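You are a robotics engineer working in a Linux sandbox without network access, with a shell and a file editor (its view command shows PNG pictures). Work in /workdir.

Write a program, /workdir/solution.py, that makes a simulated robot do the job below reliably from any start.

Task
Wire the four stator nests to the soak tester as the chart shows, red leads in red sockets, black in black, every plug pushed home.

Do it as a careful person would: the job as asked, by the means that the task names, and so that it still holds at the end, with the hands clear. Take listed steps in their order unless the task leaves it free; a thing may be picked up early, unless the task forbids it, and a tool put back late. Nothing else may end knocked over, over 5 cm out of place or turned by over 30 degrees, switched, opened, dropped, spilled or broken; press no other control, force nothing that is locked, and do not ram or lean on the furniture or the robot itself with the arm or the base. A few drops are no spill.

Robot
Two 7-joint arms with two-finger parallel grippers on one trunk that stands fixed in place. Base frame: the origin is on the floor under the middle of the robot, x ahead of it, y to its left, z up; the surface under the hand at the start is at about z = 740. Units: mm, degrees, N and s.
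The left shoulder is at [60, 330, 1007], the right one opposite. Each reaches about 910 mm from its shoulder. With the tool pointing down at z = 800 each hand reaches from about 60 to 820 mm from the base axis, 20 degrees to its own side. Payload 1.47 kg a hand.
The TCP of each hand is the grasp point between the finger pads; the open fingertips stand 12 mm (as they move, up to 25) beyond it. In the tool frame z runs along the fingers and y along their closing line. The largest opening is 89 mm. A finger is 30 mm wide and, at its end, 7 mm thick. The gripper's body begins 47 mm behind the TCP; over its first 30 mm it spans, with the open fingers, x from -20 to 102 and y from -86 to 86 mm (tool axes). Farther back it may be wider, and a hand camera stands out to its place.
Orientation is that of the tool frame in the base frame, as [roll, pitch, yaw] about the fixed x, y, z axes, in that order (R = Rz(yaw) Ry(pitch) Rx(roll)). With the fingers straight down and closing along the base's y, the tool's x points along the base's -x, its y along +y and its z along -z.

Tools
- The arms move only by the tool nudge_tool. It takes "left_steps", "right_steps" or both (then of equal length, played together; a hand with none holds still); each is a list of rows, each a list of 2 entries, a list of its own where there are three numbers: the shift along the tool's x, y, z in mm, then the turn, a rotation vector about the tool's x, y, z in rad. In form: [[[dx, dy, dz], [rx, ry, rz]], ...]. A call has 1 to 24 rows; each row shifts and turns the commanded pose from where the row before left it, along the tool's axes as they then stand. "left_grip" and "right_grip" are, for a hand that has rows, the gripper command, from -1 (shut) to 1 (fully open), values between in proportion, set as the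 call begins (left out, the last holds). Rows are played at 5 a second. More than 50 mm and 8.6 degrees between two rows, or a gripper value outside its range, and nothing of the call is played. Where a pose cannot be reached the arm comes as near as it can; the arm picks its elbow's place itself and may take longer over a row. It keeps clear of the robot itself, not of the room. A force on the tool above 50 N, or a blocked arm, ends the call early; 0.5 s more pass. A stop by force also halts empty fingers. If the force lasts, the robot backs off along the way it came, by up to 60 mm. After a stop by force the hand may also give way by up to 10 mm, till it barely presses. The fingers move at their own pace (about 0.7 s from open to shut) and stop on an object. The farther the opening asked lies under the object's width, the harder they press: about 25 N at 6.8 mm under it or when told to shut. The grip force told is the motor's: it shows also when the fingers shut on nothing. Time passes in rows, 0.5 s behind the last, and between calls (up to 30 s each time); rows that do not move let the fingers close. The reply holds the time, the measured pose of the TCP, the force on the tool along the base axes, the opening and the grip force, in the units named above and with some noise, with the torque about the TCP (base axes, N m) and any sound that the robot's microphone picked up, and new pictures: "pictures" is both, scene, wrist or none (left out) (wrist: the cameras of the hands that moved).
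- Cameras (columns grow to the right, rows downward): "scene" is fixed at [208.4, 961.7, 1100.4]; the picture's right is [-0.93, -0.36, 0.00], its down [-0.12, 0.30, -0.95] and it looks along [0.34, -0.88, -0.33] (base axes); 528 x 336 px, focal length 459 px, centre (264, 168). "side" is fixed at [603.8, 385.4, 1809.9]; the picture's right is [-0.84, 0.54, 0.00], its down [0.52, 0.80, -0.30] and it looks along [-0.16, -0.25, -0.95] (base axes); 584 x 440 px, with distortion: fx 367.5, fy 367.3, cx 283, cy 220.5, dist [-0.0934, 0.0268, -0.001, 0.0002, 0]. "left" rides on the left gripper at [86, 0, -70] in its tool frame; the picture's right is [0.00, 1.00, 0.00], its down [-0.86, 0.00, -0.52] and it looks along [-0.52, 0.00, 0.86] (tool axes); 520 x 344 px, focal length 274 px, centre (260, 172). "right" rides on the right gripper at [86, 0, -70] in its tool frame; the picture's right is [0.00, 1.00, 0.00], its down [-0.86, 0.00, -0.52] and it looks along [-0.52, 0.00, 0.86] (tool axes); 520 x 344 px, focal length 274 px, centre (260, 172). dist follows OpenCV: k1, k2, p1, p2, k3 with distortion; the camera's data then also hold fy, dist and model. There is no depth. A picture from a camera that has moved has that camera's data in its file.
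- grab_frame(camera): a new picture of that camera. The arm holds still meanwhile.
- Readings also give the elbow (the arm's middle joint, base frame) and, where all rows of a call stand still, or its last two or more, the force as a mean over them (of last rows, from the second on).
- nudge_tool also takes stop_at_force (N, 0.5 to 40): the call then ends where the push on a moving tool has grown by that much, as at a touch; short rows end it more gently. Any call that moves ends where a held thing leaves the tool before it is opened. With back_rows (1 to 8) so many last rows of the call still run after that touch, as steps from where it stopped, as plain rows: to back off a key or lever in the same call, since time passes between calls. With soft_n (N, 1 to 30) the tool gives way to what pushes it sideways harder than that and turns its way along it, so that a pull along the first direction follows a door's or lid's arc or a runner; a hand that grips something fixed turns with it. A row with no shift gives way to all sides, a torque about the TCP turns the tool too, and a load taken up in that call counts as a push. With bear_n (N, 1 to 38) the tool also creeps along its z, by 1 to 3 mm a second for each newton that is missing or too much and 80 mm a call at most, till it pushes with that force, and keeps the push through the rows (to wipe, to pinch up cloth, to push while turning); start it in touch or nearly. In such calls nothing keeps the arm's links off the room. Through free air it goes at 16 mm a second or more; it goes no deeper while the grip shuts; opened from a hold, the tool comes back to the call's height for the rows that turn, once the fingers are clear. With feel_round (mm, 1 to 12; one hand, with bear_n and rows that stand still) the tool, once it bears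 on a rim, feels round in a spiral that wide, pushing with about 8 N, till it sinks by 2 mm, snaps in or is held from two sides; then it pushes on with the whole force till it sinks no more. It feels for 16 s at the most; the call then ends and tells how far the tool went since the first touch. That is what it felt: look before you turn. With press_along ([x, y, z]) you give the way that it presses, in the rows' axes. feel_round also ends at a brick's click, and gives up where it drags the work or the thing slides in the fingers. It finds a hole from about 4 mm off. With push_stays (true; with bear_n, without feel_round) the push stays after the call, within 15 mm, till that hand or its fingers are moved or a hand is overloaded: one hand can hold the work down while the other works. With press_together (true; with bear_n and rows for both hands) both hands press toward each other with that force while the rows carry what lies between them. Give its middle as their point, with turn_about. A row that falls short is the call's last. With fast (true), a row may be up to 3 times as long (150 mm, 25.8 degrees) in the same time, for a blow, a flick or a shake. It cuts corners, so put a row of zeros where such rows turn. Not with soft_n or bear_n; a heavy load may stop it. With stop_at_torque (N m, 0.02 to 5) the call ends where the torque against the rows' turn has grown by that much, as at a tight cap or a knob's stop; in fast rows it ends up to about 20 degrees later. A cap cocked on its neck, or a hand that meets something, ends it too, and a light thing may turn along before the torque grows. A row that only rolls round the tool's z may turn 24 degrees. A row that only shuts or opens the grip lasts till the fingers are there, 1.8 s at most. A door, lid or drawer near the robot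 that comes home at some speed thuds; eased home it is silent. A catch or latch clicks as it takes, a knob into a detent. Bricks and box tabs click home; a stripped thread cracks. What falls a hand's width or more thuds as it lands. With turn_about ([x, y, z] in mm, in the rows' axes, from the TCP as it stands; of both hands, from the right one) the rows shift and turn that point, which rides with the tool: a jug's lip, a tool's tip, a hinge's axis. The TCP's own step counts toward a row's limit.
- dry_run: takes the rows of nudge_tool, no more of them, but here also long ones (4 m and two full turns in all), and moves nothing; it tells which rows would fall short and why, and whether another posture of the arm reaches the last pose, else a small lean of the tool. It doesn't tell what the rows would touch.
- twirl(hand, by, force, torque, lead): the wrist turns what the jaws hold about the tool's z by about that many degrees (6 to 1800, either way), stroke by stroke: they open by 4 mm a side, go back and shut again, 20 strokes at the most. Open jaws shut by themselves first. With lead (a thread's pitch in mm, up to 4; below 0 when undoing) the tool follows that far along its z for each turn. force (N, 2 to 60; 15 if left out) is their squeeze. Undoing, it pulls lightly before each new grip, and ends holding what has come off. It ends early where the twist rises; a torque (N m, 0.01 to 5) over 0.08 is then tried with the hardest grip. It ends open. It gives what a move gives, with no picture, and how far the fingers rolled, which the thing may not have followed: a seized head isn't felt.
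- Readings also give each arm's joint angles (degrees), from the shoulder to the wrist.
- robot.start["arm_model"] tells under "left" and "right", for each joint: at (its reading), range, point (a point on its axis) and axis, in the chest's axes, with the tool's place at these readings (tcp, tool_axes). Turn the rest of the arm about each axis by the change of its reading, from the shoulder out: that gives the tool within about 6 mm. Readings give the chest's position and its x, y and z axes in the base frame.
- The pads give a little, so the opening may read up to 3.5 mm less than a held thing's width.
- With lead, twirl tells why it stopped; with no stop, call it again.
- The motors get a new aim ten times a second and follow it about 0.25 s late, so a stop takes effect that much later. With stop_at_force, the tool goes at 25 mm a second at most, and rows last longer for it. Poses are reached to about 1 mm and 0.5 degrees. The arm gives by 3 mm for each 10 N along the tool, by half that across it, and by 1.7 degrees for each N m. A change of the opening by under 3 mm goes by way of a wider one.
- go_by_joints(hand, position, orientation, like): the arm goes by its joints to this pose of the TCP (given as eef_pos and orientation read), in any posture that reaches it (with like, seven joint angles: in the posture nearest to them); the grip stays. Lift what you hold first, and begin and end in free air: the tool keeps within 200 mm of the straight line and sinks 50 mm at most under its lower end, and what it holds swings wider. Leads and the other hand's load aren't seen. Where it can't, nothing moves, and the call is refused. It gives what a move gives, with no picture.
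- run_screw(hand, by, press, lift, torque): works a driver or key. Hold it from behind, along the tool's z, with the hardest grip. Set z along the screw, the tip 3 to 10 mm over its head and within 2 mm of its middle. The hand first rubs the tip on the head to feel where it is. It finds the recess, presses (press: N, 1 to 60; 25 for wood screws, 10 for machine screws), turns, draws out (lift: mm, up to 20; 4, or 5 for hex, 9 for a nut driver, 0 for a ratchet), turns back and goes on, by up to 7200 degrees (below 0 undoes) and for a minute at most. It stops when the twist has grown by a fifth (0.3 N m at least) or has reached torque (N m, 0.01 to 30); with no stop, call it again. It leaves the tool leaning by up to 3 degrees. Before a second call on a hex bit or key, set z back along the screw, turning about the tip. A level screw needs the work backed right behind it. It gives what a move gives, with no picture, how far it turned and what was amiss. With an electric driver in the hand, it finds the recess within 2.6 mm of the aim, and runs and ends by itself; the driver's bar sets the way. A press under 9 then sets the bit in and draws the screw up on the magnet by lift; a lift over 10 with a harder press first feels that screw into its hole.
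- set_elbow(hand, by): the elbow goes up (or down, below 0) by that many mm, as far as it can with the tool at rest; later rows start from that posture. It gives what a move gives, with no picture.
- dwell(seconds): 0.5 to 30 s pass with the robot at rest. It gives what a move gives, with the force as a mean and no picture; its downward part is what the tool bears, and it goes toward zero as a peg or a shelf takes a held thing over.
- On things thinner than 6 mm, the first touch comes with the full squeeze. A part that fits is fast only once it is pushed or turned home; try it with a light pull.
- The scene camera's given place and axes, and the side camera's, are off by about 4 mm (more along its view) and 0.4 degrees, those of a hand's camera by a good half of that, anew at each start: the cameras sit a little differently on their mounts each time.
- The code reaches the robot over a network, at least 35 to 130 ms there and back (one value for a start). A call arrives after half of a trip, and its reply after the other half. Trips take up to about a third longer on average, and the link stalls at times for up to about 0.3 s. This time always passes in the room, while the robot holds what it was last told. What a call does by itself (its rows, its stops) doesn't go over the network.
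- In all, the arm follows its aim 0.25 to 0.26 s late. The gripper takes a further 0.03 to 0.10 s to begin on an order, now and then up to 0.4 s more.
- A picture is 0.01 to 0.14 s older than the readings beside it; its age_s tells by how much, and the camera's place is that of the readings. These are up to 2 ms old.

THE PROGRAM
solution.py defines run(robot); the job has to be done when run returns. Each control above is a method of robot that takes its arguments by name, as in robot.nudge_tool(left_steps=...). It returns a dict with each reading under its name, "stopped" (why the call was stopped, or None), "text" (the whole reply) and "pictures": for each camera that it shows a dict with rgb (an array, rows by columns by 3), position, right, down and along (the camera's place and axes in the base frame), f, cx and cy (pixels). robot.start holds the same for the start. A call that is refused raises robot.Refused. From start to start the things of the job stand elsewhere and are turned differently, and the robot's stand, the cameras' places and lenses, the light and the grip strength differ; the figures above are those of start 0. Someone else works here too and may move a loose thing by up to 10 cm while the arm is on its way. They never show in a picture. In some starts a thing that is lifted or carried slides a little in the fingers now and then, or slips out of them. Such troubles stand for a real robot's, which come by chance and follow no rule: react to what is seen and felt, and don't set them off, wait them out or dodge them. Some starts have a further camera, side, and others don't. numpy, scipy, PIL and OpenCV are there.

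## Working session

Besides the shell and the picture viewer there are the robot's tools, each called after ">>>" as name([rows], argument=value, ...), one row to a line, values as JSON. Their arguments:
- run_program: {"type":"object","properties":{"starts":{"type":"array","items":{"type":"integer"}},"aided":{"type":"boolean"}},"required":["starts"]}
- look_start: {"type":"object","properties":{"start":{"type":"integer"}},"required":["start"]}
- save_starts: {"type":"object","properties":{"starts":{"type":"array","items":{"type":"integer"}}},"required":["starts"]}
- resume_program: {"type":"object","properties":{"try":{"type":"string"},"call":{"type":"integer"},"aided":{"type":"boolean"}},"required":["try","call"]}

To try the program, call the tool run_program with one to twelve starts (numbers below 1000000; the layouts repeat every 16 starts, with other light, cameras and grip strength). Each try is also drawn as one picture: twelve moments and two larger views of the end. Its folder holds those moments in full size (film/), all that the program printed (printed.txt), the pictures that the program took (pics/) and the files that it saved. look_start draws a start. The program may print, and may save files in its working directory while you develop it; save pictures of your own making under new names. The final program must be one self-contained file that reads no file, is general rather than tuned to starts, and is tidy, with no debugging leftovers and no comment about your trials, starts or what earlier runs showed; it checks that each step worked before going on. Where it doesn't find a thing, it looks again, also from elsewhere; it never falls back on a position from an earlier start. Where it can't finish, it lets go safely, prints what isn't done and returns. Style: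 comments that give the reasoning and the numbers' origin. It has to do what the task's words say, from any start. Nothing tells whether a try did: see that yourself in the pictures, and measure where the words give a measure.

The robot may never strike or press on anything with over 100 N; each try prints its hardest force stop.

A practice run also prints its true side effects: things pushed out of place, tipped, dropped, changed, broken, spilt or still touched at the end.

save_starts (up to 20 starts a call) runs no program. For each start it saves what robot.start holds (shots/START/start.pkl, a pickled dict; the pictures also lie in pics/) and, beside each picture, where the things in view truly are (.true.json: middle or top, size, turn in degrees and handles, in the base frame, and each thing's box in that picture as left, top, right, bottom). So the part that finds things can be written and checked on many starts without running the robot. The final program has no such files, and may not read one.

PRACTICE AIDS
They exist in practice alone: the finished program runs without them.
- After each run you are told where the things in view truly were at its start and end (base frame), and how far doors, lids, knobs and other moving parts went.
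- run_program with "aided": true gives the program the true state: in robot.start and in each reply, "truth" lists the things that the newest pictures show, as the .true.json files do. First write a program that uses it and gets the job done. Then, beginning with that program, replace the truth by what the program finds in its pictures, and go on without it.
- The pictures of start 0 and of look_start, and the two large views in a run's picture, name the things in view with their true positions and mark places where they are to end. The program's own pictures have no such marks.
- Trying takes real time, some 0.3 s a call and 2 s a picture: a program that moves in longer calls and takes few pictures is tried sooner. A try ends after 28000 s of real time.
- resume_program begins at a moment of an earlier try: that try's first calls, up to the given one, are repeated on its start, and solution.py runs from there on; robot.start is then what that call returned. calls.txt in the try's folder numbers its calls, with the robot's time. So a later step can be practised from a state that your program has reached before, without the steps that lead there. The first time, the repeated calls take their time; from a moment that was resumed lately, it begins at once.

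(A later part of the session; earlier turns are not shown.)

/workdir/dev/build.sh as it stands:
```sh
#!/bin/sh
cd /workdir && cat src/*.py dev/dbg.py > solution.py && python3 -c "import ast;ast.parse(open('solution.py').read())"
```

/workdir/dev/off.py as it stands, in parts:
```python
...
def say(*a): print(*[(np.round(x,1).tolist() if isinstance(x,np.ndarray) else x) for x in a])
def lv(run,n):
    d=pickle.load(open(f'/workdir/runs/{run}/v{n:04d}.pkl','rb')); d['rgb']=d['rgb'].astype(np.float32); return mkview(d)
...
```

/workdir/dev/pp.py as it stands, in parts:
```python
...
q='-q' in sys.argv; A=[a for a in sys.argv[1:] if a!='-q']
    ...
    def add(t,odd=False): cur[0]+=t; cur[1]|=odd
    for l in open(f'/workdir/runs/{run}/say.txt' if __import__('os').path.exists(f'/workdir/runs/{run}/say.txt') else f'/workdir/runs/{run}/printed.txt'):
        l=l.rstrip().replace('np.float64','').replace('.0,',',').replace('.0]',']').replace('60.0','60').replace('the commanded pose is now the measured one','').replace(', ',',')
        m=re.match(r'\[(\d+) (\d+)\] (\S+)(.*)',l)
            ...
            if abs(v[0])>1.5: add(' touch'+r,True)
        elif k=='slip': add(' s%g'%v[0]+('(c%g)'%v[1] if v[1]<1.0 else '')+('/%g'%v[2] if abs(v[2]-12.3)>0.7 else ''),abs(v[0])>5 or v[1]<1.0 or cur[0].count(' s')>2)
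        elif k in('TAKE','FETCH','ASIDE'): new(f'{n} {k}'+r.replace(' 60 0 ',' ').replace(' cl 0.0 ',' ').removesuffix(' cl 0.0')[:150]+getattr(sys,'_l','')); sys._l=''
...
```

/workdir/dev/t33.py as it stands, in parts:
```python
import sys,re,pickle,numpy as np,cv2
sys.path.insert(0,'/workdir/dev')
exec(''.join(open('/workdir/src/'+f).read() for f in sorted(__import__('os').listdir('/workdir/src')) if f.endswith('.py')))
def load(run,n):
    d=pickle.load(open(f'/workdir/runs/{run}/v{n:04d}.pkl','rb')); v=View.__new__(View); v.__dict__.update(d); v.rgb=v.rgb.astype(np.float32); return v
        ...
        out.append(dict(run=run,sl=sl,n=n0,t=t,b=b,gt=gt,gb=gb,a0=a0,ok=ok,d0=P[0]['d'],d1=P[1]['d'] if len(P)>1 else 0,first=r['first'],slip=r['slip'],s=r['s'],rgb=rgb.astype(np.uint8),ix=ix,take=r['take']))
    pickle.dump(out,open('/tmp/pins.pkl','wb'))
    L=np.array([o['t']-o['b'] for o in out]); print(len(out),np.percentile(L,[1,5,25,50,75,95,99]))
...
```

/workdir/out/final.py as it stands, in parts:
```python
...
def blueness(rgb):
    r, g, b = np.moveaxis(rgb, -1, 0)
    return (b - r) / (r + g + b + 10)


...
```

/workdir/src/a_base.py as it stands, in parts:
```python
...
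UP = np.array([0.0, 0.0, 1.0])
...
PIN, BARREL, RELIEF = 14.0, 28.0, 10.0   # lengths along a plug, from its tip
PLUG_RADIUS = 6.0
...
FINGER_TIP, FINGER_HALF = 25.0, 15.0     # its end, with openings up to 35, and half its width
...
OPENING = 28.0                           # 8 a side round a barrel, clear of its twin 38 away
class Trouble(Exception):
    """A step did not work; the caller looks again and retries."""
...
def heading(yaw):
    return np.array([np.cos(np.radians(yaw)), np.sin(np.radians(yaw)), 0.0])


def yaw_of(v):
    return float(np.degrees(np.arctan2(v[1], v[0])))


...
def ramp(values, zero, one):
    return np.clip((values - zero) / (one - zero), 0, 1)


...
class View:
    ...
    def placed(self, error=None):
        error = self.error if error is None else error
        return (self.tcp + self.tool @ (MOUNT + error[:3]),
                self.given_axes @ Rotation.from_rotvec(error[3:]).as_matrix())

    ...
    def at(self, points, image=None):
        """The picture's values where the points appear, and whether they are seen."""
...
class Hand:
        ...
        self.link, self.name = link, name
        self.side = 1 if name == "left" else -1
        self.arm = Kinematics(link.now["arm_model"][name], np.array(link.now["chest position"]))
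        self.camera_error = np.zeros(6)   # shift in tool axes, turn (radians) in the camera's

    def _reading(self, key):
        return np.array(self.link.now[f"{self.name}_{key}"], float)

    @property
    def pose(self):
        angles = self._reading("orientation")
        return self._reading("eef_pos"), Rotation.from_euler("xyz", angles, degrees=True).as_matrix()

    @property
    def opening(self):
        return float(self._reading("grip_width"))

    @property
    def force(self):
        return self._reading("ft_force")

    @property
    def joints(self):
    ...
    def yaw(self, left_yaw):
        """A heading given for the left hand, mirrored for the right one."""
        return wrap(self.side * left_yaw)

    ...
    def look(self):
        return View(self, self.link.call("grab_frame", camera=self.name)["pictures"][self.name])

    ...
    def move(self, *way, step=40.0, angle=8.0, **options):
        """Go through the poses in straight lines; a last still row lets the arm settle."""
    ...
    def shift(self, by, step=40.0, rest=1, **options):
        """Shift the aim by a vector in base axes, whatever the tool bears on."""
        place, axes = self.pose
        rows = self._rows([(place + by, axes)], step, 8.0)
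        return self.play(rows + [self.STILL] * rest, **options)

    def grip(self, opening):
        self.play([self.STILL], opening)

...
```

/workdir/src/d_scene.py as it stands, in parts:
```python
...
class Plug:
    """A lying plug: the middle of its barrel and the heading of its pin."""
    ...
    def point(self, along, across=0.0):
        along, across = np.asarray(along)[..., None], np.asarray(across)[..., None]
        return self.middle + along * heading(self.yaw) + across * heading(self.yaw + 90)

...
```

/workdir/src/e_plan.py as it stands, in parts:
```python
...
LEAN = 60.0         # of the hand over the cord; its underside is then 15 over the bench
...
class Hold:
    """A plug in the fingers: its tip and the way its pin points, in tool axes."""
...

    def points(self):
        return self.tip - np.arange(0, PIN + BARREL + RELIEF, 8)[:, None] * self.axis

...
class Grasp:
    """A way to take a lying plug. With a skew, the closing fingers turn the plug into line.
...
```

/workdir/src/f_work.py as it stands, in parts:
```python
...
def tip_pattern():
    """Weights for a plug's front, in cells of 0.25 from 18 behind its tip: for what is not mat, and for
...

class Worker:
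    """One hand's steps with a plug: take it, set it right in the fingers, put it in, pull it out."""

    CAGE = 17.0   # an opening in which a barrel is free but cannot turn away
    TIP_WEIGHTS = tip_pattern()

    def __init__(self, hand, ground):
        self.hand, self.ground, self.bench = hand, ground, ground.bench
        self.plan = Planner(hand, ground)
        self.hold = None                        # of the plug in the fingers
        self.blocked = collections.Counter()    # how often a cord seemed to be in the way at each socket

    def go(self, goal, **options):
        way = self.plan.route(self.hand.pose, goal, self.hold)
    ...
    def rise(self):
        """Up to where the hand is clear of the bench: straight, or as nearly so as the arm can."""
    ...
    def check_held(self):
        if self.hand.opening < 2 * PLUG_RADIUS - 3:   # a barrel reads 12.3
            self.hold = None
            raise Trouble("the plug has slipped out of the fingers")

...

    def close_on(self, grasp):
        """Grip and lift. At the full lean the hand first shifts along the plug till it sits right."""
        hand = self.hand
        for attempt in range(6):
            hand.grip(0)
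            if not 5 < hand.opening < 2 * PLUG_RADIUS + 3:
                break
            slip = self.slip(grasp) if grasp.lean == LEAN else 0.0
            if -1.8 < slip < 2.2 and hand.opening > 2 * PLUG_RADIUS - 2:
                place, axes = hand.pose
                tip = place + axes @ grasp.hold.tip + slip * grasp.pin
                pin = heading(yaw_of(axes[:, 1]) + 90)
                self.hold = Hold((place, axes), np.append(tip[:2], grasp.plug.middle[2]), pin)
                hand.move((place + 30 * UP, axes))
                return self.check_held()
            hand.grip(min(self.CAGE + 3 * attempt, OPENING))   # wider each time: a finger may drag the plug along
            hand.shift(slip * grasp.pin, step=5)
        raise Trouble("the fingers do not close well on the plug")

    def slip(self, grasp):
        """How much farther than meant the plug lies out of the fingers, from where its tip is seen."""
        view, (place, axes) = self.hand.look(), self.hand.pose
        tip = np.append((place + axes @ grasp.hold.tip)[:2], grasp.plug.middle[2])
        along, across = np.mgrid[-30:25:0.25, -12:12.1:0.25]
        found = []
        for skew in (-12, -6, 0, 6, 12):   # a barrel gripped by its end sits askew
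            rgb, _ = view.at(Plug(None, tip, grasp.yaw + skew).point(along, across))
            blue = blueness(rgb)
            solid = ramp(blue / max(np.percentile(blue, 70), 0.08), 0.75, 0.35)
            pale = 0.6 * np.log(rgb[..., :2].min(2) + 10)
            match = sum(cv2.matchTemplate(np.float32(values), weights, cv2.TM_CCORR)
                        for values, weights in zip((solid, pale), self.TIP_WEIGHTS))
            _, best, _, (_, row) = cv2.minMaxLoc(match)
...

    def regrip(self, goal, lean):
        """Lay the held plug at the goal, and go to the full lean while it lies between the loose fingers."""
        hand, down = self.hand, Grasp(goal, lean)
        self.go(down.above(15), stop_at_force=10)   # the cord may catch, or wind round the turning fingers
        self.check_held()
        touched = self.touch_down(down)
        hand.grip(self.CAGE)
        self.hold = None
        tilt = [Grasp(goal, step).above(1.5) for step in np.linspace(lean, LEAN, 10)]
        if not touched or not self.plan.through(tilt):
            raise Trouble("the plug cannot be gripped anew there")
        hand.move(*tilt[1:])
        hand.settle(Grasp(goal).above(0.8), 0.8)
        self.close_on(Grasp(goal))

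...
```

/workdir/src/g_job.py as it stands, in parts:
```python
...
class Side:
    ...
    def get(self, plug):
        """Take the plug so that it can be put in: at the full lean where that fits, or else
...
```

View /workdir/out/m.png

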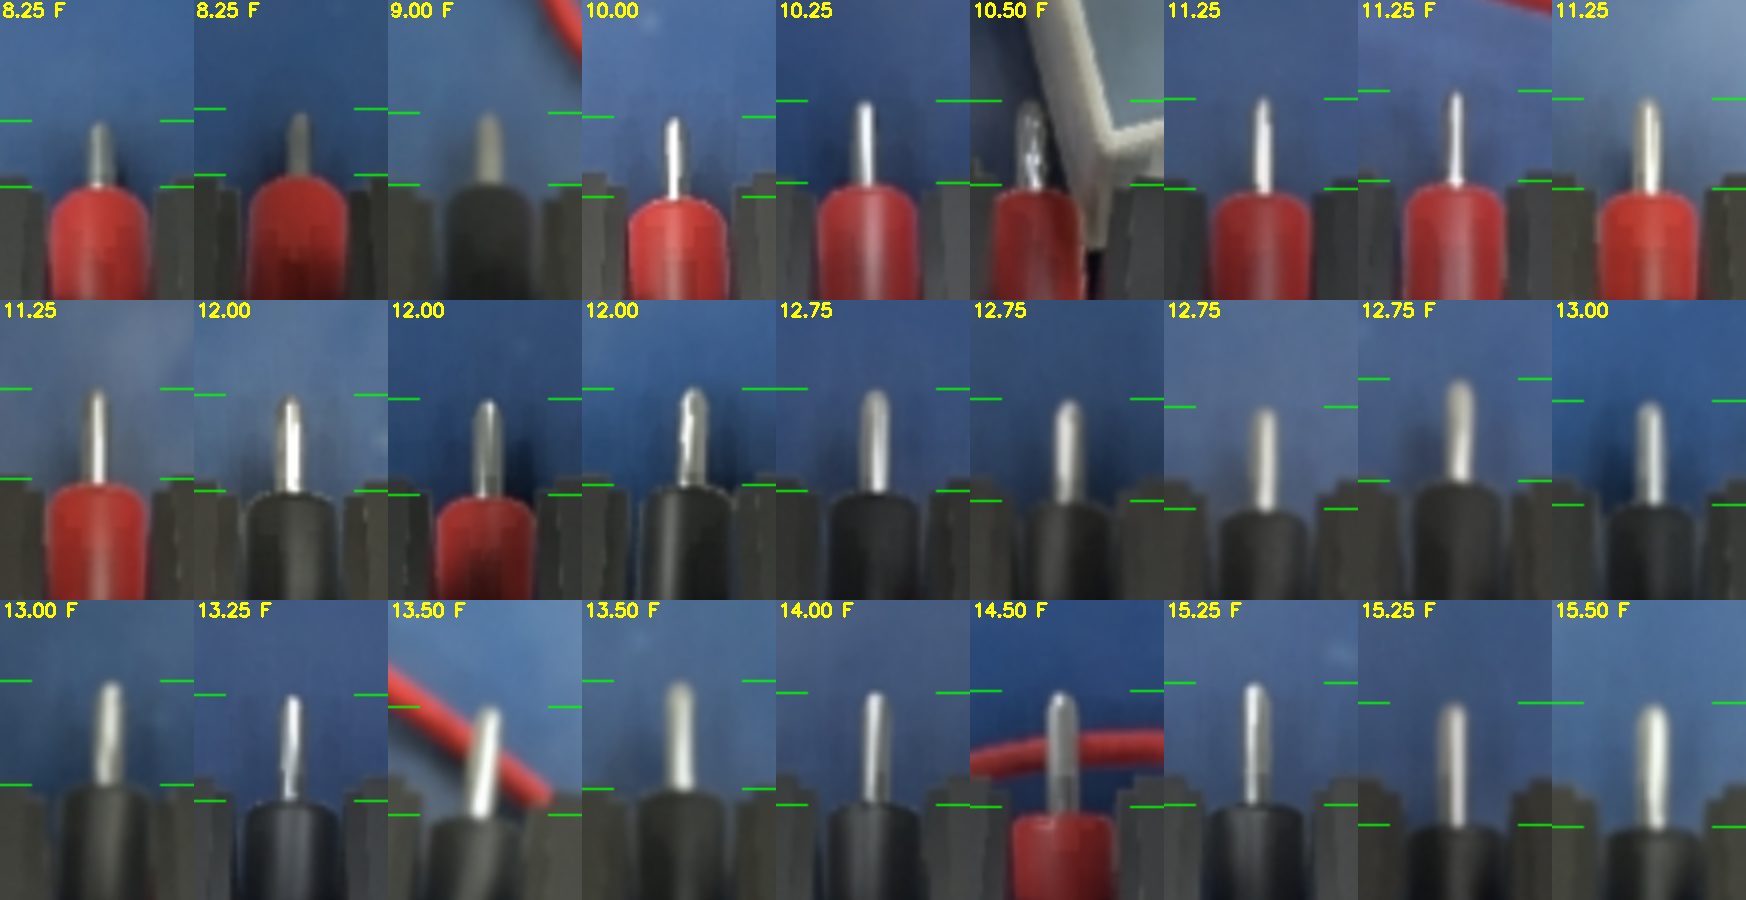

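```bash
cd /workdir; cat > dev/t35.py <<'EOF'
import sys,pickle,glob,numpy as np,cv2
sys.path.insert(0,'/workdir/dev')
from t33 import *
out=pickle.load(open('/tmp/pins.pkl','rb')); res=[]
for o in out:
    t,b,c=o['ix']; rgb=o['rgb'].astype(float); row=int(round((o['slip']+30-18)*4))
    blue=blueness(rgb); solid=ramp(blue/max(np.percentile(blue,70),0.08),0.75,0.35); pale=0.6*np.log(rgb[...,:2].min(2)+10)
    r=[]
    for img,w in ((pale,4),(pale,6),(rgb[...,:2].min(2),4),(pale+0.4*solid,4),(pale+0.4*solid,6)):
        lane=img[:,c-w:c+w+1].mean(1); rise=np.convolve(lane,np.repeat([1,-1],8),'same')
        rim=row+rise[row:row+44].argmax(); tip=row+56+rise[row+56:row+88].argmin()
        r.append((tip-rim)/4)
    res.append(r+[o['t']-o['b']])
res=np.array(res); red=np.array([o['s'][0]=='r' for o in out]); ref=res[:,-1]-np.where(red,11.7,12.4); norm=abs(ref)<0.6
for k in range(5):
    L0=np.median(res[norm,k]); e=res[:,k]-L0-ref
    print(k,'red %.2f %.2f black %.2f %.2f'%(res[norm&red,k].mean(),res[norm&red,k].std(),res[norm&~red,k].mean(),res[norm&~red,k].std()),'outliers',[(round(ref[i],1),round(res[i,k]-L0,1)) for i in np.nonzero(abs(e)>0.7)[0]])
print(np.c_[ref,res[:,:5]][~norm][np.argsort(ref[~norm])].round(2))
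EOF
python3 dev/t35.py | sed 's/np.float64//g'
```

```text
0 red 12.11 0.43 black 12.14 0.47 outliers [((-0.2), (-2.8)), ((0.3), (-2.2)), ((0.1), (-1.2)), ((0.1), (-3.2)), ((-0.2), (-3.8))]
1 red 12.05 0.45 black 12.05 0.43 outliers [((-0.2), (-1.0)), ((-0.2), (-1.5)), ((0.3), (-2.2)), ((2.8), (-1.8)), ((0.1), (-1.0)), ((0.1), (-3.2)), ((-0.2), (-3.8))]
2 red 11.85 0.50 black 11.89 0.46 outliers [((-0.2), (-1.0)), ((-0.2), (-2.8)), ((0.3), (-3.0)), ((-0.2), (-1.0)), ((0.6), (-0.2)), ((2.8), (-1.8)), ((0.1), (-1.5)), ((0.1), (-0.8)), ((0.1), (-3.5)), ((-0.2), (-3.8))]
3 red 12.25 0.43 black 12.29 0.49 outliers [((-0.2), (-2.8)), ((0.3), (-2.2)), ((0.1), (-1.2)), ((0.1), (-3.2)), ((-0.2), (-3.8))]
4 red 12.14 0.42 black 12.15 0.43 outliers [((-0.2), (-1.0)), ((-0.2), (-1.8)), ((0.3), (-2.2)), ((2.8), (-2.0)), ((0.1), (-1.2)), ((0.1), (-3.2)), ((-0.2), (-3.8))]
[[-3.45  8.25  8.5   8.25  8.25  8.5 ]
 [-3.45  8.25  8.25  8.    8.25  8.25]
 [-3.4   8.5   8.75  8.5   8.75  8.75]
 [-1.7  10.   10.    9.75 10.25 10.  ]
 [-1.45 10.25 10.25 10.25 10.5  10.25]
 [-1.2  11.25 11.   10.5  11.25 11.25]
 [ 0.8  13.25 13.25 12.75 13.5  13.25]
 [ 0.85 12.75 12.5  12.75 13.   12.5 ]
 [ 1.1  13.25 13.25 13.   13.5  13.5 ]
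 [ 1.1  13.5  13.25 13.   13.75 13.5 ]
 [ 1.6  13.25 13.25 13.25 13.25 13.25]
 [ 2.8  15.75 10.25 10.25 15.75 10.25]
 [ 2.85 14.75 14.5  14.5  14.75 14.5 ]
 [ 2.85 15.   15.   14.75 15.25 15.25]
 [ 3.1  15.   15.   14.75 15.5  15.25]]
```

```bash
cd /workdir; cat > dev/t35.py <<'EOF'
import sys,pickle,glob,numpy as np,cv2
sys.path.insert(0,'/workdir/dev')
from t33 import *
out=pickle.load(open('/tmp/pins.pkl','rb')); res=[]; tips=[]
K=np.repeat([1,-1],8)
for o in out:
    t,b,c=o['ix']; rgb=o['rgb'].astype(float); row=int(round((o['slip']+30-18)*4))
    blue=blueness(rgb); solid=ramp(blue/max(np.percentile(blue,70),0.08),0.75,0.35); pale=0.6*np.log(rgb[...,:2].min(2)+10); lb=np.log(rgb[...,2]+10)
    r=[]
    ri=lambda img,w: np.convolve(img[:,c-w:c+w+1].mean(1),K,'same')
    tip=row+56+ri(pale+0.4*solid,4)[row+56:row+88].argmin(); tips.append(tip/4-30-o['slip'])
    for rise in (ri(lb,16),ri(lb,12),ri(lb,8),ri(lb,16)+ri(pale,4),ri(pale,4)-ri(solid,16)):
        r.append((tip-(row+rise[row:row+44].argmax()))/4)
    res.append(r+[o['t']-o['b']])
res=np.array(res); red=np.array([o['s'][0]=='r' for o in out]); ref=res[:,-1]-np.where(red,11.7,12.4); norm=abs(ref)<0.6
for k in range(5):
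    L0=np.median(res[norm,k]); e=res[:,k]-L0-ref
    print(k,'red %.2f %.2f black %.2f %.2f'%(res[norm&red,k].mean(),res[norm&red,k].std(),res[norm&~red,k].mean(),res[norm&~red,k].std()),'outliers',[(round(ref[i],1),round(res[i,k]-L0,1)) for i in np.nonzero(abs(e)>0.7)[0]])
print(np.c_[ref,res[:,:5]][~norm][np.argsort(ref[~norm])].round(2)); tips=np.array(tips); print(np.percentile(tips[norm],[0,5,50,95,100]))
print(np.unique(res[norm,0],return_counts=True))
EOF
python3 dev/t35.py | sed 's/np.float64//g'
```

```text
0 red 12.58 0.34 black 12.50 0.26 outliers [((-1.4), (-2.8)), ((0.3), (-2.2)), ((2.8), (3.8)), ((0.1), (-1.0))]
1 red 12.40 0.34 black 12.38 0.28 outliers [((-0.2), (-1.2)), ((-1.4), (-2.5)), ((-0.2), (-1.5)), ((0.3), (-2.2)), ((0.1), (-1.0)), ((0.1), (-0.8))]
2 red 12.28 0.32 black 12.32 0.28 outliers [((-0.2), (-1.0)), ((-0.2), (-1.2)), ((0.3), (-2.0)), ((0.1), (-0.8)), ((0.1), (-0.8))]
3 red 12.38 0.33 black 12.38 0.35 outliers [((-0.2), (-2.8)), ((0.3), (-2.2)), ((0.1), (-1.0)), ((-3.4), (-4.2)), ((0.1), (-1.0))]
4 red 11.76 0.24 black 12.26 0.23 outliers [((-3.4), (-4.5))]
[[-3.45  8.5   8.5   8.5   8.5   8.  ]
 [-3.45  8.5   8.5   8.25  8.25  7.5 ]
 [-3.4   9.    9.    9.    9.    8.75]
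 [-1.7  10.5  10.5  10.25 10.5  10.  ]
 [-1.45  9.75 10.   10.5  10.5  10.  ]
 [-1.2  11.5  11.5  11.25 11.5  10.75]
 [ 0.8  13.75 13.5  13.5  13.5  12.5 ]
 [ 0.85 13.25 13.   12.75 13.   13.25]
 [ 1.1  13.75 13.75 13.5  13.75 13.5 ]
 [ 1.1  13.75 13.5  13.75 13.75 13.75]
 [ 1.6  13.5  13.5  13.25 13.5  13.5 ]
 [ 2.8  16.25 16.   15.   16.   14.5 ]
 [ 2.85 15.   14.75 14.75 14.75 15.  ]
 [ 2.85 15.5  15.25 15.25 15.25 15.25]
 [ 3.1  15.75 15.5  15.5  15.5  15.5 ]]
[-0.25  0.    0.25  0.5   0.75]
(array([10.25, 11.5 , 12.  , 12.25, 12.5 , 12.75, 13.  , 13.25]), array([  1,   1,  13,  51, 105,  63,  32,   2]))
```

```bash
cd /workdir; python3 - <<'EOF'
p='src/f_work.py'; s=open(p).read()
a=s.index('class Worker:')
s=s[:a]+'''def pin_ends(view, place, yaw):
    """Where a gripped plug's tip and its barrel's rim appear on the level of `place`, from there toward yaw."""
    along, across = np.mgrid[-30:25:0.25, -12:12.1:0.25]
    found = []
    for skew in (-12, -6, 0, 6, 12):   # a barrel gripped by its end sits askew
        rgb, _ = view.at(Plug(None, place, yaw + skew).point(along, across))
        blue = blueness(rgb)
        solid = ramp(blue / max(np.percentile(blue, 70), 0.08), 0.75, 0.35)
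        pale = 0.6 * np.log(rgb[..., :2].min(2) + 10)
        match = sum(cv2.matchTemplate(np.float32(values), weights, cv2.TM_CCORR)
                    for values, weights in zip((solid, pale), tip_pattern()))
        _, best, _, (column, row) = cv2.minMaxLoc(match)
        found.append((best, row, pale[:, column + 8:column + 41], solid[:, column + 8:column + 41]))
    best, row, pale, solid = max(found, key=lambda match: match[0])
    say("match", round(float(best), 2))
    if best < 0.85:   # a plug in clear view gives about 1.4
        raise Trouble("the plug cannot be made out between the fingers")
    # The pattern's place is refined to the two sharpest edges: in the pin's 2 mm, and in the barrel's 8.
    pin_pale, pin_solid, barrel_solid = (ndimage.gaussian_filter1d(lane.mean(1), 3, order=1)
                                         for lane in (pale[:, 12:21], solid[:, 12:21], solid))
    tip = row + 56 + (pin_pale + 0.4 * pin_solid)[row + 56:row + 88].argmin()
    rim = row + (pin_pale - barrel_solid)[row:row + 44].argmax()
    return along[tip, 0], along[rim, 0]


'''+s[a:]
s=s.replace('''    TIP_WEIGHTS = tip_pattern()
''','')
a=s.index('    def close_on('); b=s.index('    def regrip(self')
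s=s[:a]+'''    def close_on(self, grasp):
        """Grip and lift. At the full lean the hand first shifts along the plug till it sits right."""
        hand = self.hand
        for attempt in range(6):
            hand.grip(0)
            if not 5 < hand.opening < 2 * PLUG_RADIUS + 3:
                break
            hold = self.seen_hold(grasp) if grasp.lean == LEAN else grasp.hold
            slip = hold.overhang - grasp.hold.overhang
            say("slip", round(slip, 1), round(60 - np.degrees(np.arctan2(hold.axis[2], hold.axis[0]))), round(hand.opening, 1))
            if -1.8 < slip < 2.2 and hand.opening > 2 * PLUG_RADIUS - 2:
                self.hold = hold
                hand.move((hand.pose[0] + 30 * UP, hand.pose[1]))
                return self.check_held()
            hand.grip(min(self.CAGE + 3 * attempt, OPENING))   # wider each time: a finger may drag the plug along
            hand.shift(slip * grasp.pin, step=5)
        raise Trouble("the fingers do not close well on the plug")

    def seen_hold(self, grasp):
        """How the plug sits in the fingers. Its own cord, or one under it, may have tipped it on an end
        of its barrel. The camera's slant then shows 0.25 more of the pin for each degree that it points up."""
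        view, (place, axes) = self.hand.look(), self.hand.pose
        meant = np.append((place + axes @ grasp.hold.tip)[:2], grasp.plug.middle[2])
        tip, rim = pin_ends(view, meant, grasp.yaw)
        more = tip - rim - 12
        tilt = np.radians(np.clip((more - np.clip(more, -0.4, 0.4)) / 0.25, -16, 16))   # 0.4 is the usual scatter
        raised = (PIN + BARREL * (tilt > 0)) * np.sin(tilt)
        seen, pin = meant + tip * grasp.pin, heading(yaw_of(axes[:, 1]) + 90)
        sight = view.placed()[0] - seen
        return Hold((place, axes), seen + raised / sight[2] * sight, np.cos(tilt) * pin + np.sin(tilt) * UP)

'''+s[b:]
open(p,'w').write(s)
p='src/e_plan.py'; s=open(p).read()
s=s.replace('''    def points(self):
        return self.tip - np''','''    @property
    def overhang(self):
        """Of the tip beyond the fingers' foremost corner."""
        return (self.tip - [FINGER_HALF, 0, FINGER_TIP]) @ self.axis

    def points(self):
        return self.tip - np''')
open(p,'w').write(s)
p='dev/pp.py'; s=open(p).read()
s=s.replace("""        elif k=='slip': add(""","""        elif k=='match':
            if v[0]<1.0: add(' (c%g)'%v[0],True)
        elif k=='slip' and int(run[:3])>27: add(' s%g'%v[0]+('(tilt %g)'%v[1] if abs(v[1])>1 else '')+('/%g'%v[2] if abs(v[2]-12.3)>0.7 else ''),abs(v[0])>5 or abs(v[1])>2 or cur[0].count(' s')>2)
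        elif k=='slip': add(""")
open(p,'w').write(s)
EOF
sed -i 's/round(60 - np.degrees(np.arctan2(hold.axis\[2\], hold.axis\[0\])))/round(grasp.lean - np.degrees(np.arctan2(hold.axis[2], hold.axis[0])))/' src/f_work.py
cat > dev/t36.py <<'EOF'
import sys,pickle,glob,re,numpy as np
sys.path.insert(0,'/workdir/dev')
from off import *
import off; off.say=lambda *a:None
out={(o['run'],o['sl']):o for o in pickle.load(open('/tmp/pins.pkl','rb'))}; R=[]
for d in sorted(glob.glob('runs/024_*')+glob.glob('runs/027_*')):
    run=d[5:]; z=pickle.load(open(sorted(glob.glob(d+'/s0*.pkl'))[0],'rb'))['bench']['floor']+6
    for l in open(d+'/say.txt'):
        m=re.match(r'\[(\d+) \d+\] slip (\S+) (\S+)',l)
        if not m or float(m[3])<0.85: continue
        n=int(m[1]); v=lv(run,n)
        class H: pose=(v.tcp,v.tool); look=staticmethod(lambda:v)
        w=Worker.__new__(Worker); w.hand=H; yaw=yaw_of(v.tool[:,1])+90
        g=Grasp(Plug(None,np.array([0,0,z]),yaw))
        try: h=w.seen_hold(g)
        except Trouble as t: print(run,n,t); continue
        tilt=60-np.degrees(np.arctan2(h.axis[2],h.axis[0])); slip=h.overhang-g.hold.overhang
        tip=v.tcp+v.tool@h.tip; o=out.get((run,n))
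        R.append((float(m[2]),slip,tilt,o is not None))
        if abs(tilt)>2.5: print(run,n,'old',m[2],'new %.1f tilt %.1f raised %.1f'%(slip,tilt,tip[2]-z),'' if o is None else 'OK' if o['ok'] else 'FAIL a0 %.1f'%o['a0'])
R=np.array(R); q=abs(R[:,2])<=2.5; print(len(R),q.sum(),np.percentile((R[:,1]-R[:,0])[q],[0,2,25,50,75,98,100]),np.percentile(R[q,2],[0,2,25,50,75,98,100]))
EOF
python3 dev/t36.py
```

```text
024_start104 362 old 0.5 new 2.6 tilt -6.1 raised -1.6 OK
024_start104 1060 old -12.0 new -7.8 tilt -9.2 raised -2.3 
024_start104 1064 old -1.0 new 4.9 tilt -12.1 raised -3.0 
024_start104 1254 old 8.0 new 8.8 tilt -2.5 raised -0.6 
024_start104 1839 old -0.25 new 1.7 tilt -4.3 raised -1.1 FAIL a0 0.4
024_start104 1919 old 0.25 new -4.8 tilt 8.5 raised 6.1 FAIL a0 3.6
024_start105 197 old -0.25 new -1.5 tilt 2.6 raised 1.8 FAIL a0 2.1
024_start105 266 old -6.0 new -8.1 tilt 4.3 raised 3.2 
024_start107 229 old 1.0 new -4.4 tilt 9.5 raised 6.9 FAIL a0 1.9
024_start107 373 old 4.75 new 3.0 tilt 3.4 raised 2.5 
024_start107 377 old 0.0 new -3.0 tilt 5.4 raised 4.0 FAIL a0 -0.2
024_start108 595 old -2.5 new -1.5 tilt -2.5 raised -0.6 
024_start109 841 old 6.0 new 8.1 tilt -7.2 raised -1.8 
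024_start109 845 old 0.25 new 4.1 tilt -14.2 raised -3.5 FAIL a0 -1.3
024_start109 1357 old 1.75 new 5.9 tilt -15.2 raised -3.7 FAIL a0 0.0
024_start109 1423 old -12.0 new -12.4 tilt -7.4 raised -1.8 
024_start109 1431 old -12.0 new -14.8 tilt -2.6 raised -0.6 
024_start109 1439 old -12.0 new -14.2 tilt -2.9 raised -0.8 
024_start110 336 old -1.0 new 1.2 tilt -7.3 raised -1.8 OK
027_start112 277 old -1.25 new -4.6 tilt 5.3 raised 4.0 FAIL a0 -5.2
027_start112 322 old 0.5 new 3.7 tilt -11.5 raised -2.8 FAIL a0 -0.8
027_start112 606 old 1.5 new -0.8 tilt 4.5 raised 3.2 FAIL a0 -1.9
027_start112 651 old -1.5 new -8.1 tilt 12.6 raised 9.0 FAIL a0 0.0
027_start125 692 old -1.25 new -7.8 tilt 12.2 raised 9.0 FAIL a0 -1.2
027_start125 787 old 8.75 new 6.7 tilt 3.5 raised 2.5 
432 407 [-4.32 -0.72 -0.03  0.04  0.23  0.47  0.62] [-2.4  -1.16 -0.1  -0.    0.2   1.39  2.5 ]
```

```bash
cd /workdir; sh dev/build.sh; rm -rf old/src_v8; cp -r src old/src_v8
```

```text
(no output)
```

>>> run_program(starts=[128,141,123,121,122,127])

```text
start 128: the program ran to its end; ended at 1370 s after 765 calls; force stops 0; side effects: none; picture: runs/028_start128/film.png
truly, at the start (base frame, mm): red lead middle [416.0, 498.0, 744.0]; red plug middle [400.0, 386.0, 746.0], turned 178.0 degrees; red plug middle [440.0, 394.0, 746.0], turned -180.0 degrees; black lead middle [454.0, -290.0, 743.0]; black plug middle [403.0, -192.0, 746.0], turned 13.0 degrees; black plug middle [441.0, -182.0, 746.0], turned -159.0 degrees; red lead middle [534.0, -317.0, 743.0]; red plug middle [508.0, -215.0, 746.0], turned -151.0 degrees; red plug middle [545.0, -205.0, 746.0], turned -6.0 degrees; black lead middle [465.0, 485.0, 744.0]; black plug middle [477.0, 377.0, 746.0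], turned 16.0 degrees; black plug middle [514.0, 387.0, 746.0], turned 17.0 degrees; red lead middle [650.0, 430.0, 743.0]; red plug middle [599.0, 333.0, 746.0], turned -12.0 degrees; red plug middle [635.0, 322.0, 746.0], turned 98.0 degrees; black lead middle [629.0, -307.0, 743.0]
truly, at the end (base frame, mm): red lead middle [545.0, 235.0, 834.0]; red plug middle [504.0, 145.0, 782.0], turned 153.0 degrees; red plug middle [617.0, 243.0, 782.0], turned -10.0 degrees; black lead middle [580.0, -22.0, 812.0]; black plug middle [504.0, -1.0, 782.0], turned -112.0 degrees; black plug middle [617.0, -99.0, 782.0], turned -151.0 degrees; red lead middle [589.0, 33.0, 819.0]; red plug middle [617.0, 145.0, 782.0], turned -151.0 degrees; red plug middle [504.0, -51.0, 782.0], turned 149.0 degrees; black lead middle [602.0, 122.0, 809.0]; black plug middle [504.0, 195.0, 782.0], turned -157.0 degrees; black plug middle [617.0, -1.0, 782.0], turned -93.0 degrees; red lead middle [597.0, 168.0, 800.0]; red plug middle [504.0, 243.0, 782.0], turned -159.0 degrees; red plug middle [617.0, 47.0, 782.0], turned -132.0 degrees; black lead middle [571.0, 0.0, 794.0]
the chart says A to 2, B to 4, C to 1, D to 3
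left hand: the plug cannot be made out between the fingers
all eight leads are wired
real 2103 s, cpu 108

start 141: the program ran to its end; ended at 1474 s after 877 calls; force stops 0; side effects: none; picture: runs/028_start141/film.png
truly, at the start (base frame, mm): red lead middle [486.0, 470.0, 743.0]; red plug middle [462.0, 363.0, 746.0], turned 2.0 degrees; red plug middle [500.0, 361.0, 746.0], turned 112.0 degrees; black lead middle [529.0, -334.0, 744.0]; black plug middle [460.0, -246.0, 746.0], turned 26.0 degrees; black plug middle [495.0, -231.0, 746.0], turned 29.0 degrees; red lead middle [562.0, -337.0, 744.0]; red plug middle [568.0, -227.0, 746.0], turned 170.0 degrees; red plug middle [604.0, -237.0, 746.0], turned 169.0 degrees; black lead middle [588.0, 466.0, 743.0]; black plug middle [575.0, 357.0, 746.0], turned 176.0 degrees; black plug middle [613.0, 359.0, 746.0], turned 13.0 degrees; red lead middle [672.0, 463.0, 743.0]; red plug middle [658.0, 355.0, 746.0], turned 8.0 degrees; red plug middle [696.0, 356.0, 746.0], turned 118.0 degrees; black lead middle [629.0, -279.0, 743.0]
truly, at the end (base frame, mm): red lead middle [620.0, 142.0, 793.0]; red plug middle [667.0, 47.0, 782.0], turned 151.0 degrees; red plug middle [554.0, 243.0, 782.0], turned -157.0 degrees; black lead middle [619.0, 0.0, 809.0]; black plug middle [667.0, 97.0, 782.0], turned -37.0 degrees; black plug middle [554.0, -99.0, 782.0], turned 161.0 degrees; red lead middle [646.0, -21.0, 834.0]; red plug middle [554.0, 47.0, 782.0], turned -158.0 degrees; red plug middle [667.0, -51.0, 782.0], turned 16.0 degrees; black lead middle [615.0, 94.0, 794.0]; black plug middle [667.0, -1.0, 782.0], turned 162.0 degrees; black plug middle [554.0, 195.0,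 782.0], turned -178.0 degrees; red lead middle [635.0, 159.0, 807.0]; red plug middle [554.0, 145.0, 782.0], turned 117.0 degrees; red plug middle [667.0, 243.0, 782.0], turned 171.0 degrees; black lead middle [633.0, -18.0, 819.0]
the chart says A to 2, B to 4, C to 1, D to 3
right hand: the fingers do not close well on the plug
right hand: the fingers do not close well on the plug
right hand: the fingers do not close well on the plug
right hand: the fingers do not close well on the plug
all eight leads are wired
real 2191 s, cpu 143

start 123: the program ran to its end; ended at 1290 s after 712 calls; force stops 0; side effects: none; picture: runs/028_start123/film.png
truly, at the start (base frame, mm): red lead middle [449.0, 485.0, 743.0]; red plug middle [459.0, 376.0, 746.0], turned 21.0 degrees; red plug middle [496.0, 386.0, 746.0], turned 131.0 degrees; black lead middle [493.0, -303.0, 744.0]; black plug middle [468.0, -196.0, 746.0], turned -174.0 degrees; black plug middle [506.0, -195.0, 746.0], turned 180.0 degrees; red lead middle [549.0, -289.0, 743.0]; red plug middle [564.0, -182.0, 746.0], turned 179.0 degrees; red plug middle [600.0, -192.0, 746.0], turned -62.0 degrees; black lead middle [595.0, 440.0, 743.0]; black plug middle [563.0, 335.0, 746.0], turned 166.0 degrees; black plug middle [601.0, 331.0, 746.0], turned 3.0 degrees; red lead middle [682.0, 455.0, 743.0]; red plug middle [645.0, 352.0, 746.0], turned -5.0 degrees; red plug middle [682.0, 346.0, 746.0], turned 106.0 degrees; black lead middle [657.0, -310.0, 743.0]
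truly, at the end (base frame, mm): red lead middle [628.0, 172.0, 798.0]; red plug middle [554.0, 145.0, 782.0], turned 116.0 degrees; red plug middle [667.0, 243.0, 782.0], turned 148.0 degrees; black lead middle [660.0, -19.0, 832.0]; black plug middle [667.0, -99.0, 782.0], turned -148.0 degrees; black plug middle [554.0, -1.0, 782.0], turned 159.0 degrees; red lead middle [649.0, 38.0, 839.0]; red plug middle [554.0, -51.0, 782.0], turned 173.0 degrees; red plug middle [667.0, 145.0, 782.0], turned -4.0 degrees; black lead middle [625.0, 101.0, 796.0]; black plug middle [667.0, -1.0, 782.0], turned 149.0 degrees; black plug middle [554.0, 195.0, 782.0], turned -158.0 degrees; red lead middle [650.0, 169.0, 809.0]; red plug middle [554.0, 243.0, 782.0], turned -155.0 degrees; red plug middle [667.0, 47.0, 782.0], turned -106.0 degrees; black lead middle [650.0, -22.0, 809.0]
the chart says A to 2, B to 4, C to 1, D to 3
all eight leads are wired
real 2026 s, cpu 105

start 121: the program ran to its end; ended at 1271 s after 738 calls; force stops 1, the hardest at 50 N; side effects: none; picture: runs/028_start121/film.png
truly, at the start (base frame, mm): red lead middle [383.0, 462.0, 743.0]; red plug middle [385.0, 352.0, 746.0], turned 17.0 degrees; red plug middle [422.0, 360.0, 746.0], turned 127.0 degrees; black lead middle [410.0, -320.0, 743.0]; black plug middle [371.0, -218.0, 746.0], turned 5.0 degrees; black plug middle [408.0, -211.0, 746.0], turned -161.0 degrees; red lead middle [498.0, -346.0, 743.0]; red plug middle [463.0, -243.0, 746.0], turned -164.0 degrees; red plug middle [500.0, -237.0, 746.0], turned -137.0 degrees; black lead middle [487.0, 492.0, 743.0]; black plug middle [472.0, 384.0, 746.0], turned 174.0 degrees; black plug middle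 [510.0, 385.0, 746.0], turned 149.0 degrees; red lead middle [508.0, 417.0, 746.0]; red plug middle [541.0, 316.0, 746.0], turned 37.0 degrees; red plug middle [576.0, 331.0, 746.0], turned -160.0 degrees; black lead middle [594.0, -337.0, 743.0]
truly, at the end (base frame, mm): red lead middle [517.0, 142.0, 790.0]; red plug middle [567.0, 47.0, 782.0], turned 166.0 degrees; red plug middle [454.0, 243.0, 782.0], turned -179.0 degrees; black lead middle [540.0, -34.0, 814.0]; black plug middle [454.0, -1.0, 782.0], turned -111.0 degrees; black plug middle [567.0, -99.0, 782.0], turned -169.0 degrees; red lead middle [518.0, 50.0, 797.0]; red plug middle [567.0, 145.0, 782.0], turned -151.0 degrees; red plug middle [454.0, -51.0, 782.0], turned 180.0 degrees; black lead middle [557.0, 133.0, 831.0]; black plug middle [454.0, 97.0, 782.0], turned 126.0 degrees; black plug middle [567.0, 195.0, 782.0], turned 179.0 degrees; red lead middle [525.0, 158.0, 798.0]; red plug middle [454.0, 145.0, 782.0], turned 147.0 degrees; red plug middle [567.0, 243.0, 782.0], turned 160.0 degrees; black lead middle [549.0, -17.0, 837.0]
the chart says A to 2, B to 4, C to 1, D to 3
left hand: there is no clear way down
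right hand: the plug cannot be gripped anew there
all eight leads are wired
real 1867 s, cpu 112

start 122: the program ran to its end; ended at 1296 s after 781 calls; force stops 0; side effects: none; picture: runs/028_start122/film.png
truly, at the start (base frame, mm): red lead middle [465.0, 461.0, 743.0]; red plug middle [399.0, 374.0, 746.0], turned -22.0 degrees; red plug middle [432.0, 357.0, 746.0], turned 80.0 degrees; black lead middle [422.0, -324.0, 743.0]; black plug middle [418.0, -214.0, 746.0], turned -14.0 degrees; black plug middle [456.0, -219.0, 746.0], turned -180.0 degrees; red lead middle [512.0, -343.0, 743.0]; red plug middle [508.0, -234.0, 746.0], turned 178.0 degrees; red plug middle [546.0, -239.0, 746.0], turned -154.0 degrees; black lead middle [507.0, 445.0, 744.0]; black plug middle [491.0, 334.0, 746.0], turned -3.0 degrees; black plug middle [528.0, 342.0, 746.0], turned 0.0 degrees; red lead middle [561.0, 471.0, 743.0]; red plug middle [585.0, 365.0, 746.0], turned 30.0 degrees; red plug middle [620.0, 379.0, 746.0], turned 137.0 degrees; black lead middle [648.0, -298.0, 743.0]
truly, at the end (base frame, mm): red lead middle [597.0, 167.0, 811.0]; red plug middle [504.0, 145.0, 782.0], turned 116.0 degrees; red plug middle [617.0, 243.0, 783.0], turned 151.0 degrees; black lead middle [608.0, -18.0, 836.0]; black plug middle [617.0, -99.0, 782.0], turned -151.0 degrees; black plug middle [504.0, -1.0, 782.0], turned 154.0 degrees; red lead middle [605.0, 27.0, 828.0]; red plug middle [504.0, -51.0, 782.0], turned 176.0 degrees; red plug middle [617.0, 144.0, 782.0], turned -139.0 degrees; black lead middle [574.0, 103.0, 833.0]; black plug middle [617.0, -2.0, 782.0], turned 151.0 degrees; black plug middle [504.0, 195.0,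 782.0], turned 180.0 degrees; red lead middle [601.0, 167.0, 808.0]; red plug middle [504.0, 243.0, 782.0], turned -159.0 degrees; red plug middle [617.0, 47.0, 782.0], turned -115.0 degrees; black lead middle [602.0, -22.0, 810.0]
the chart says A to 2, B to 4, C to 1, D to 3
left hand: there is no way to socket red 2
all eight leads are wired
real 1947 s, cpu 111

start 127: the program ran to its end; ended at 1175 s after 635 calls; force stops 0; side effects: none; picture: runs/028_start127/film.png
truly, at the start (base frame, mm): red lead middle [381.0, 480.0, 743.0]; red plug middle [400.0, 372.0, 746.0], turned -163.0 degrees; red plug middle [436.0, 385.0, 746.0], turned -163.0 degrees; black lead middle [432.0, -350.0, 743.0]; black plug middle [428.0, -240.0, 746.0], turned -14.0 degrees; black plug middle [465.0, -245.0, 746.0], turned -180.0 degrees; red lead middle [526.0, -316.0, 743.0]; red plug middle [504.0, -209.0, 746.0], turned -172.0 degrees; red plug middle [542.0, -208.0, 746.0], turned -144.0 degrees; black lead middle [499.0, 425.0, 743.0]; black plug middle [517.0, 317.0, 746.0], turned -168.0 degrees; black plug middle [553.0, 330.0, 746.0], turned 29.0 degrees; red lead middle [581.0, 516.0, 744.0]; red plug middle [559.0, 414.0, 746.0], turned -173.0 degrees; red plug middle [602.0, 403.0, 746.0], turned -178.0 degrees; black lead middle [659.0, -319.0, 743.0]
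truly, at the end (base frame, mm): red lead middle [567.0, 143.0, 803.0]; red plug middle [617.0, 47.0, 782.0], turned 148.0 degrees; red plug middle [504.0, 243.0, 782.0], turned 178.0 degrees; black lead middle [586.0, -33.0, 812.0]; black plug middle [504.0, -1.0, 782.0], turned -113.0 degrees; black plug middle [617.0, -99.0, 782.0], turned -150.0 degrees; red lead middle [567.0, 49.0, 799.0]; red plug middle [617.0, 145.0, 782.0], turned -150.0 degrees; red plug middle [504.0, -51.0, 782.0], turned 167.0 degrees; black lead middle [589.0, 111.0, 806.0]; black plug middle [504.0, 195.0, 782.0], turned -154.0 degrees; black plug middle [617.0, -1.0, 782.0], turned 22.0 degrees; red lead middle [582.0, 161.0, 805.0]; red plug middle [504.0, 145.0, 782.0], turned 139.0 degrees; red plug middle [617.0, 243.0, 782.0], turned 150.0 degrees; black lead middle [602.0, -25.0, 815.0]
the chart says A to 2, B to 4, C to 1, D to 3
all eight leads are wired
real 1772 s, cpu 102
```

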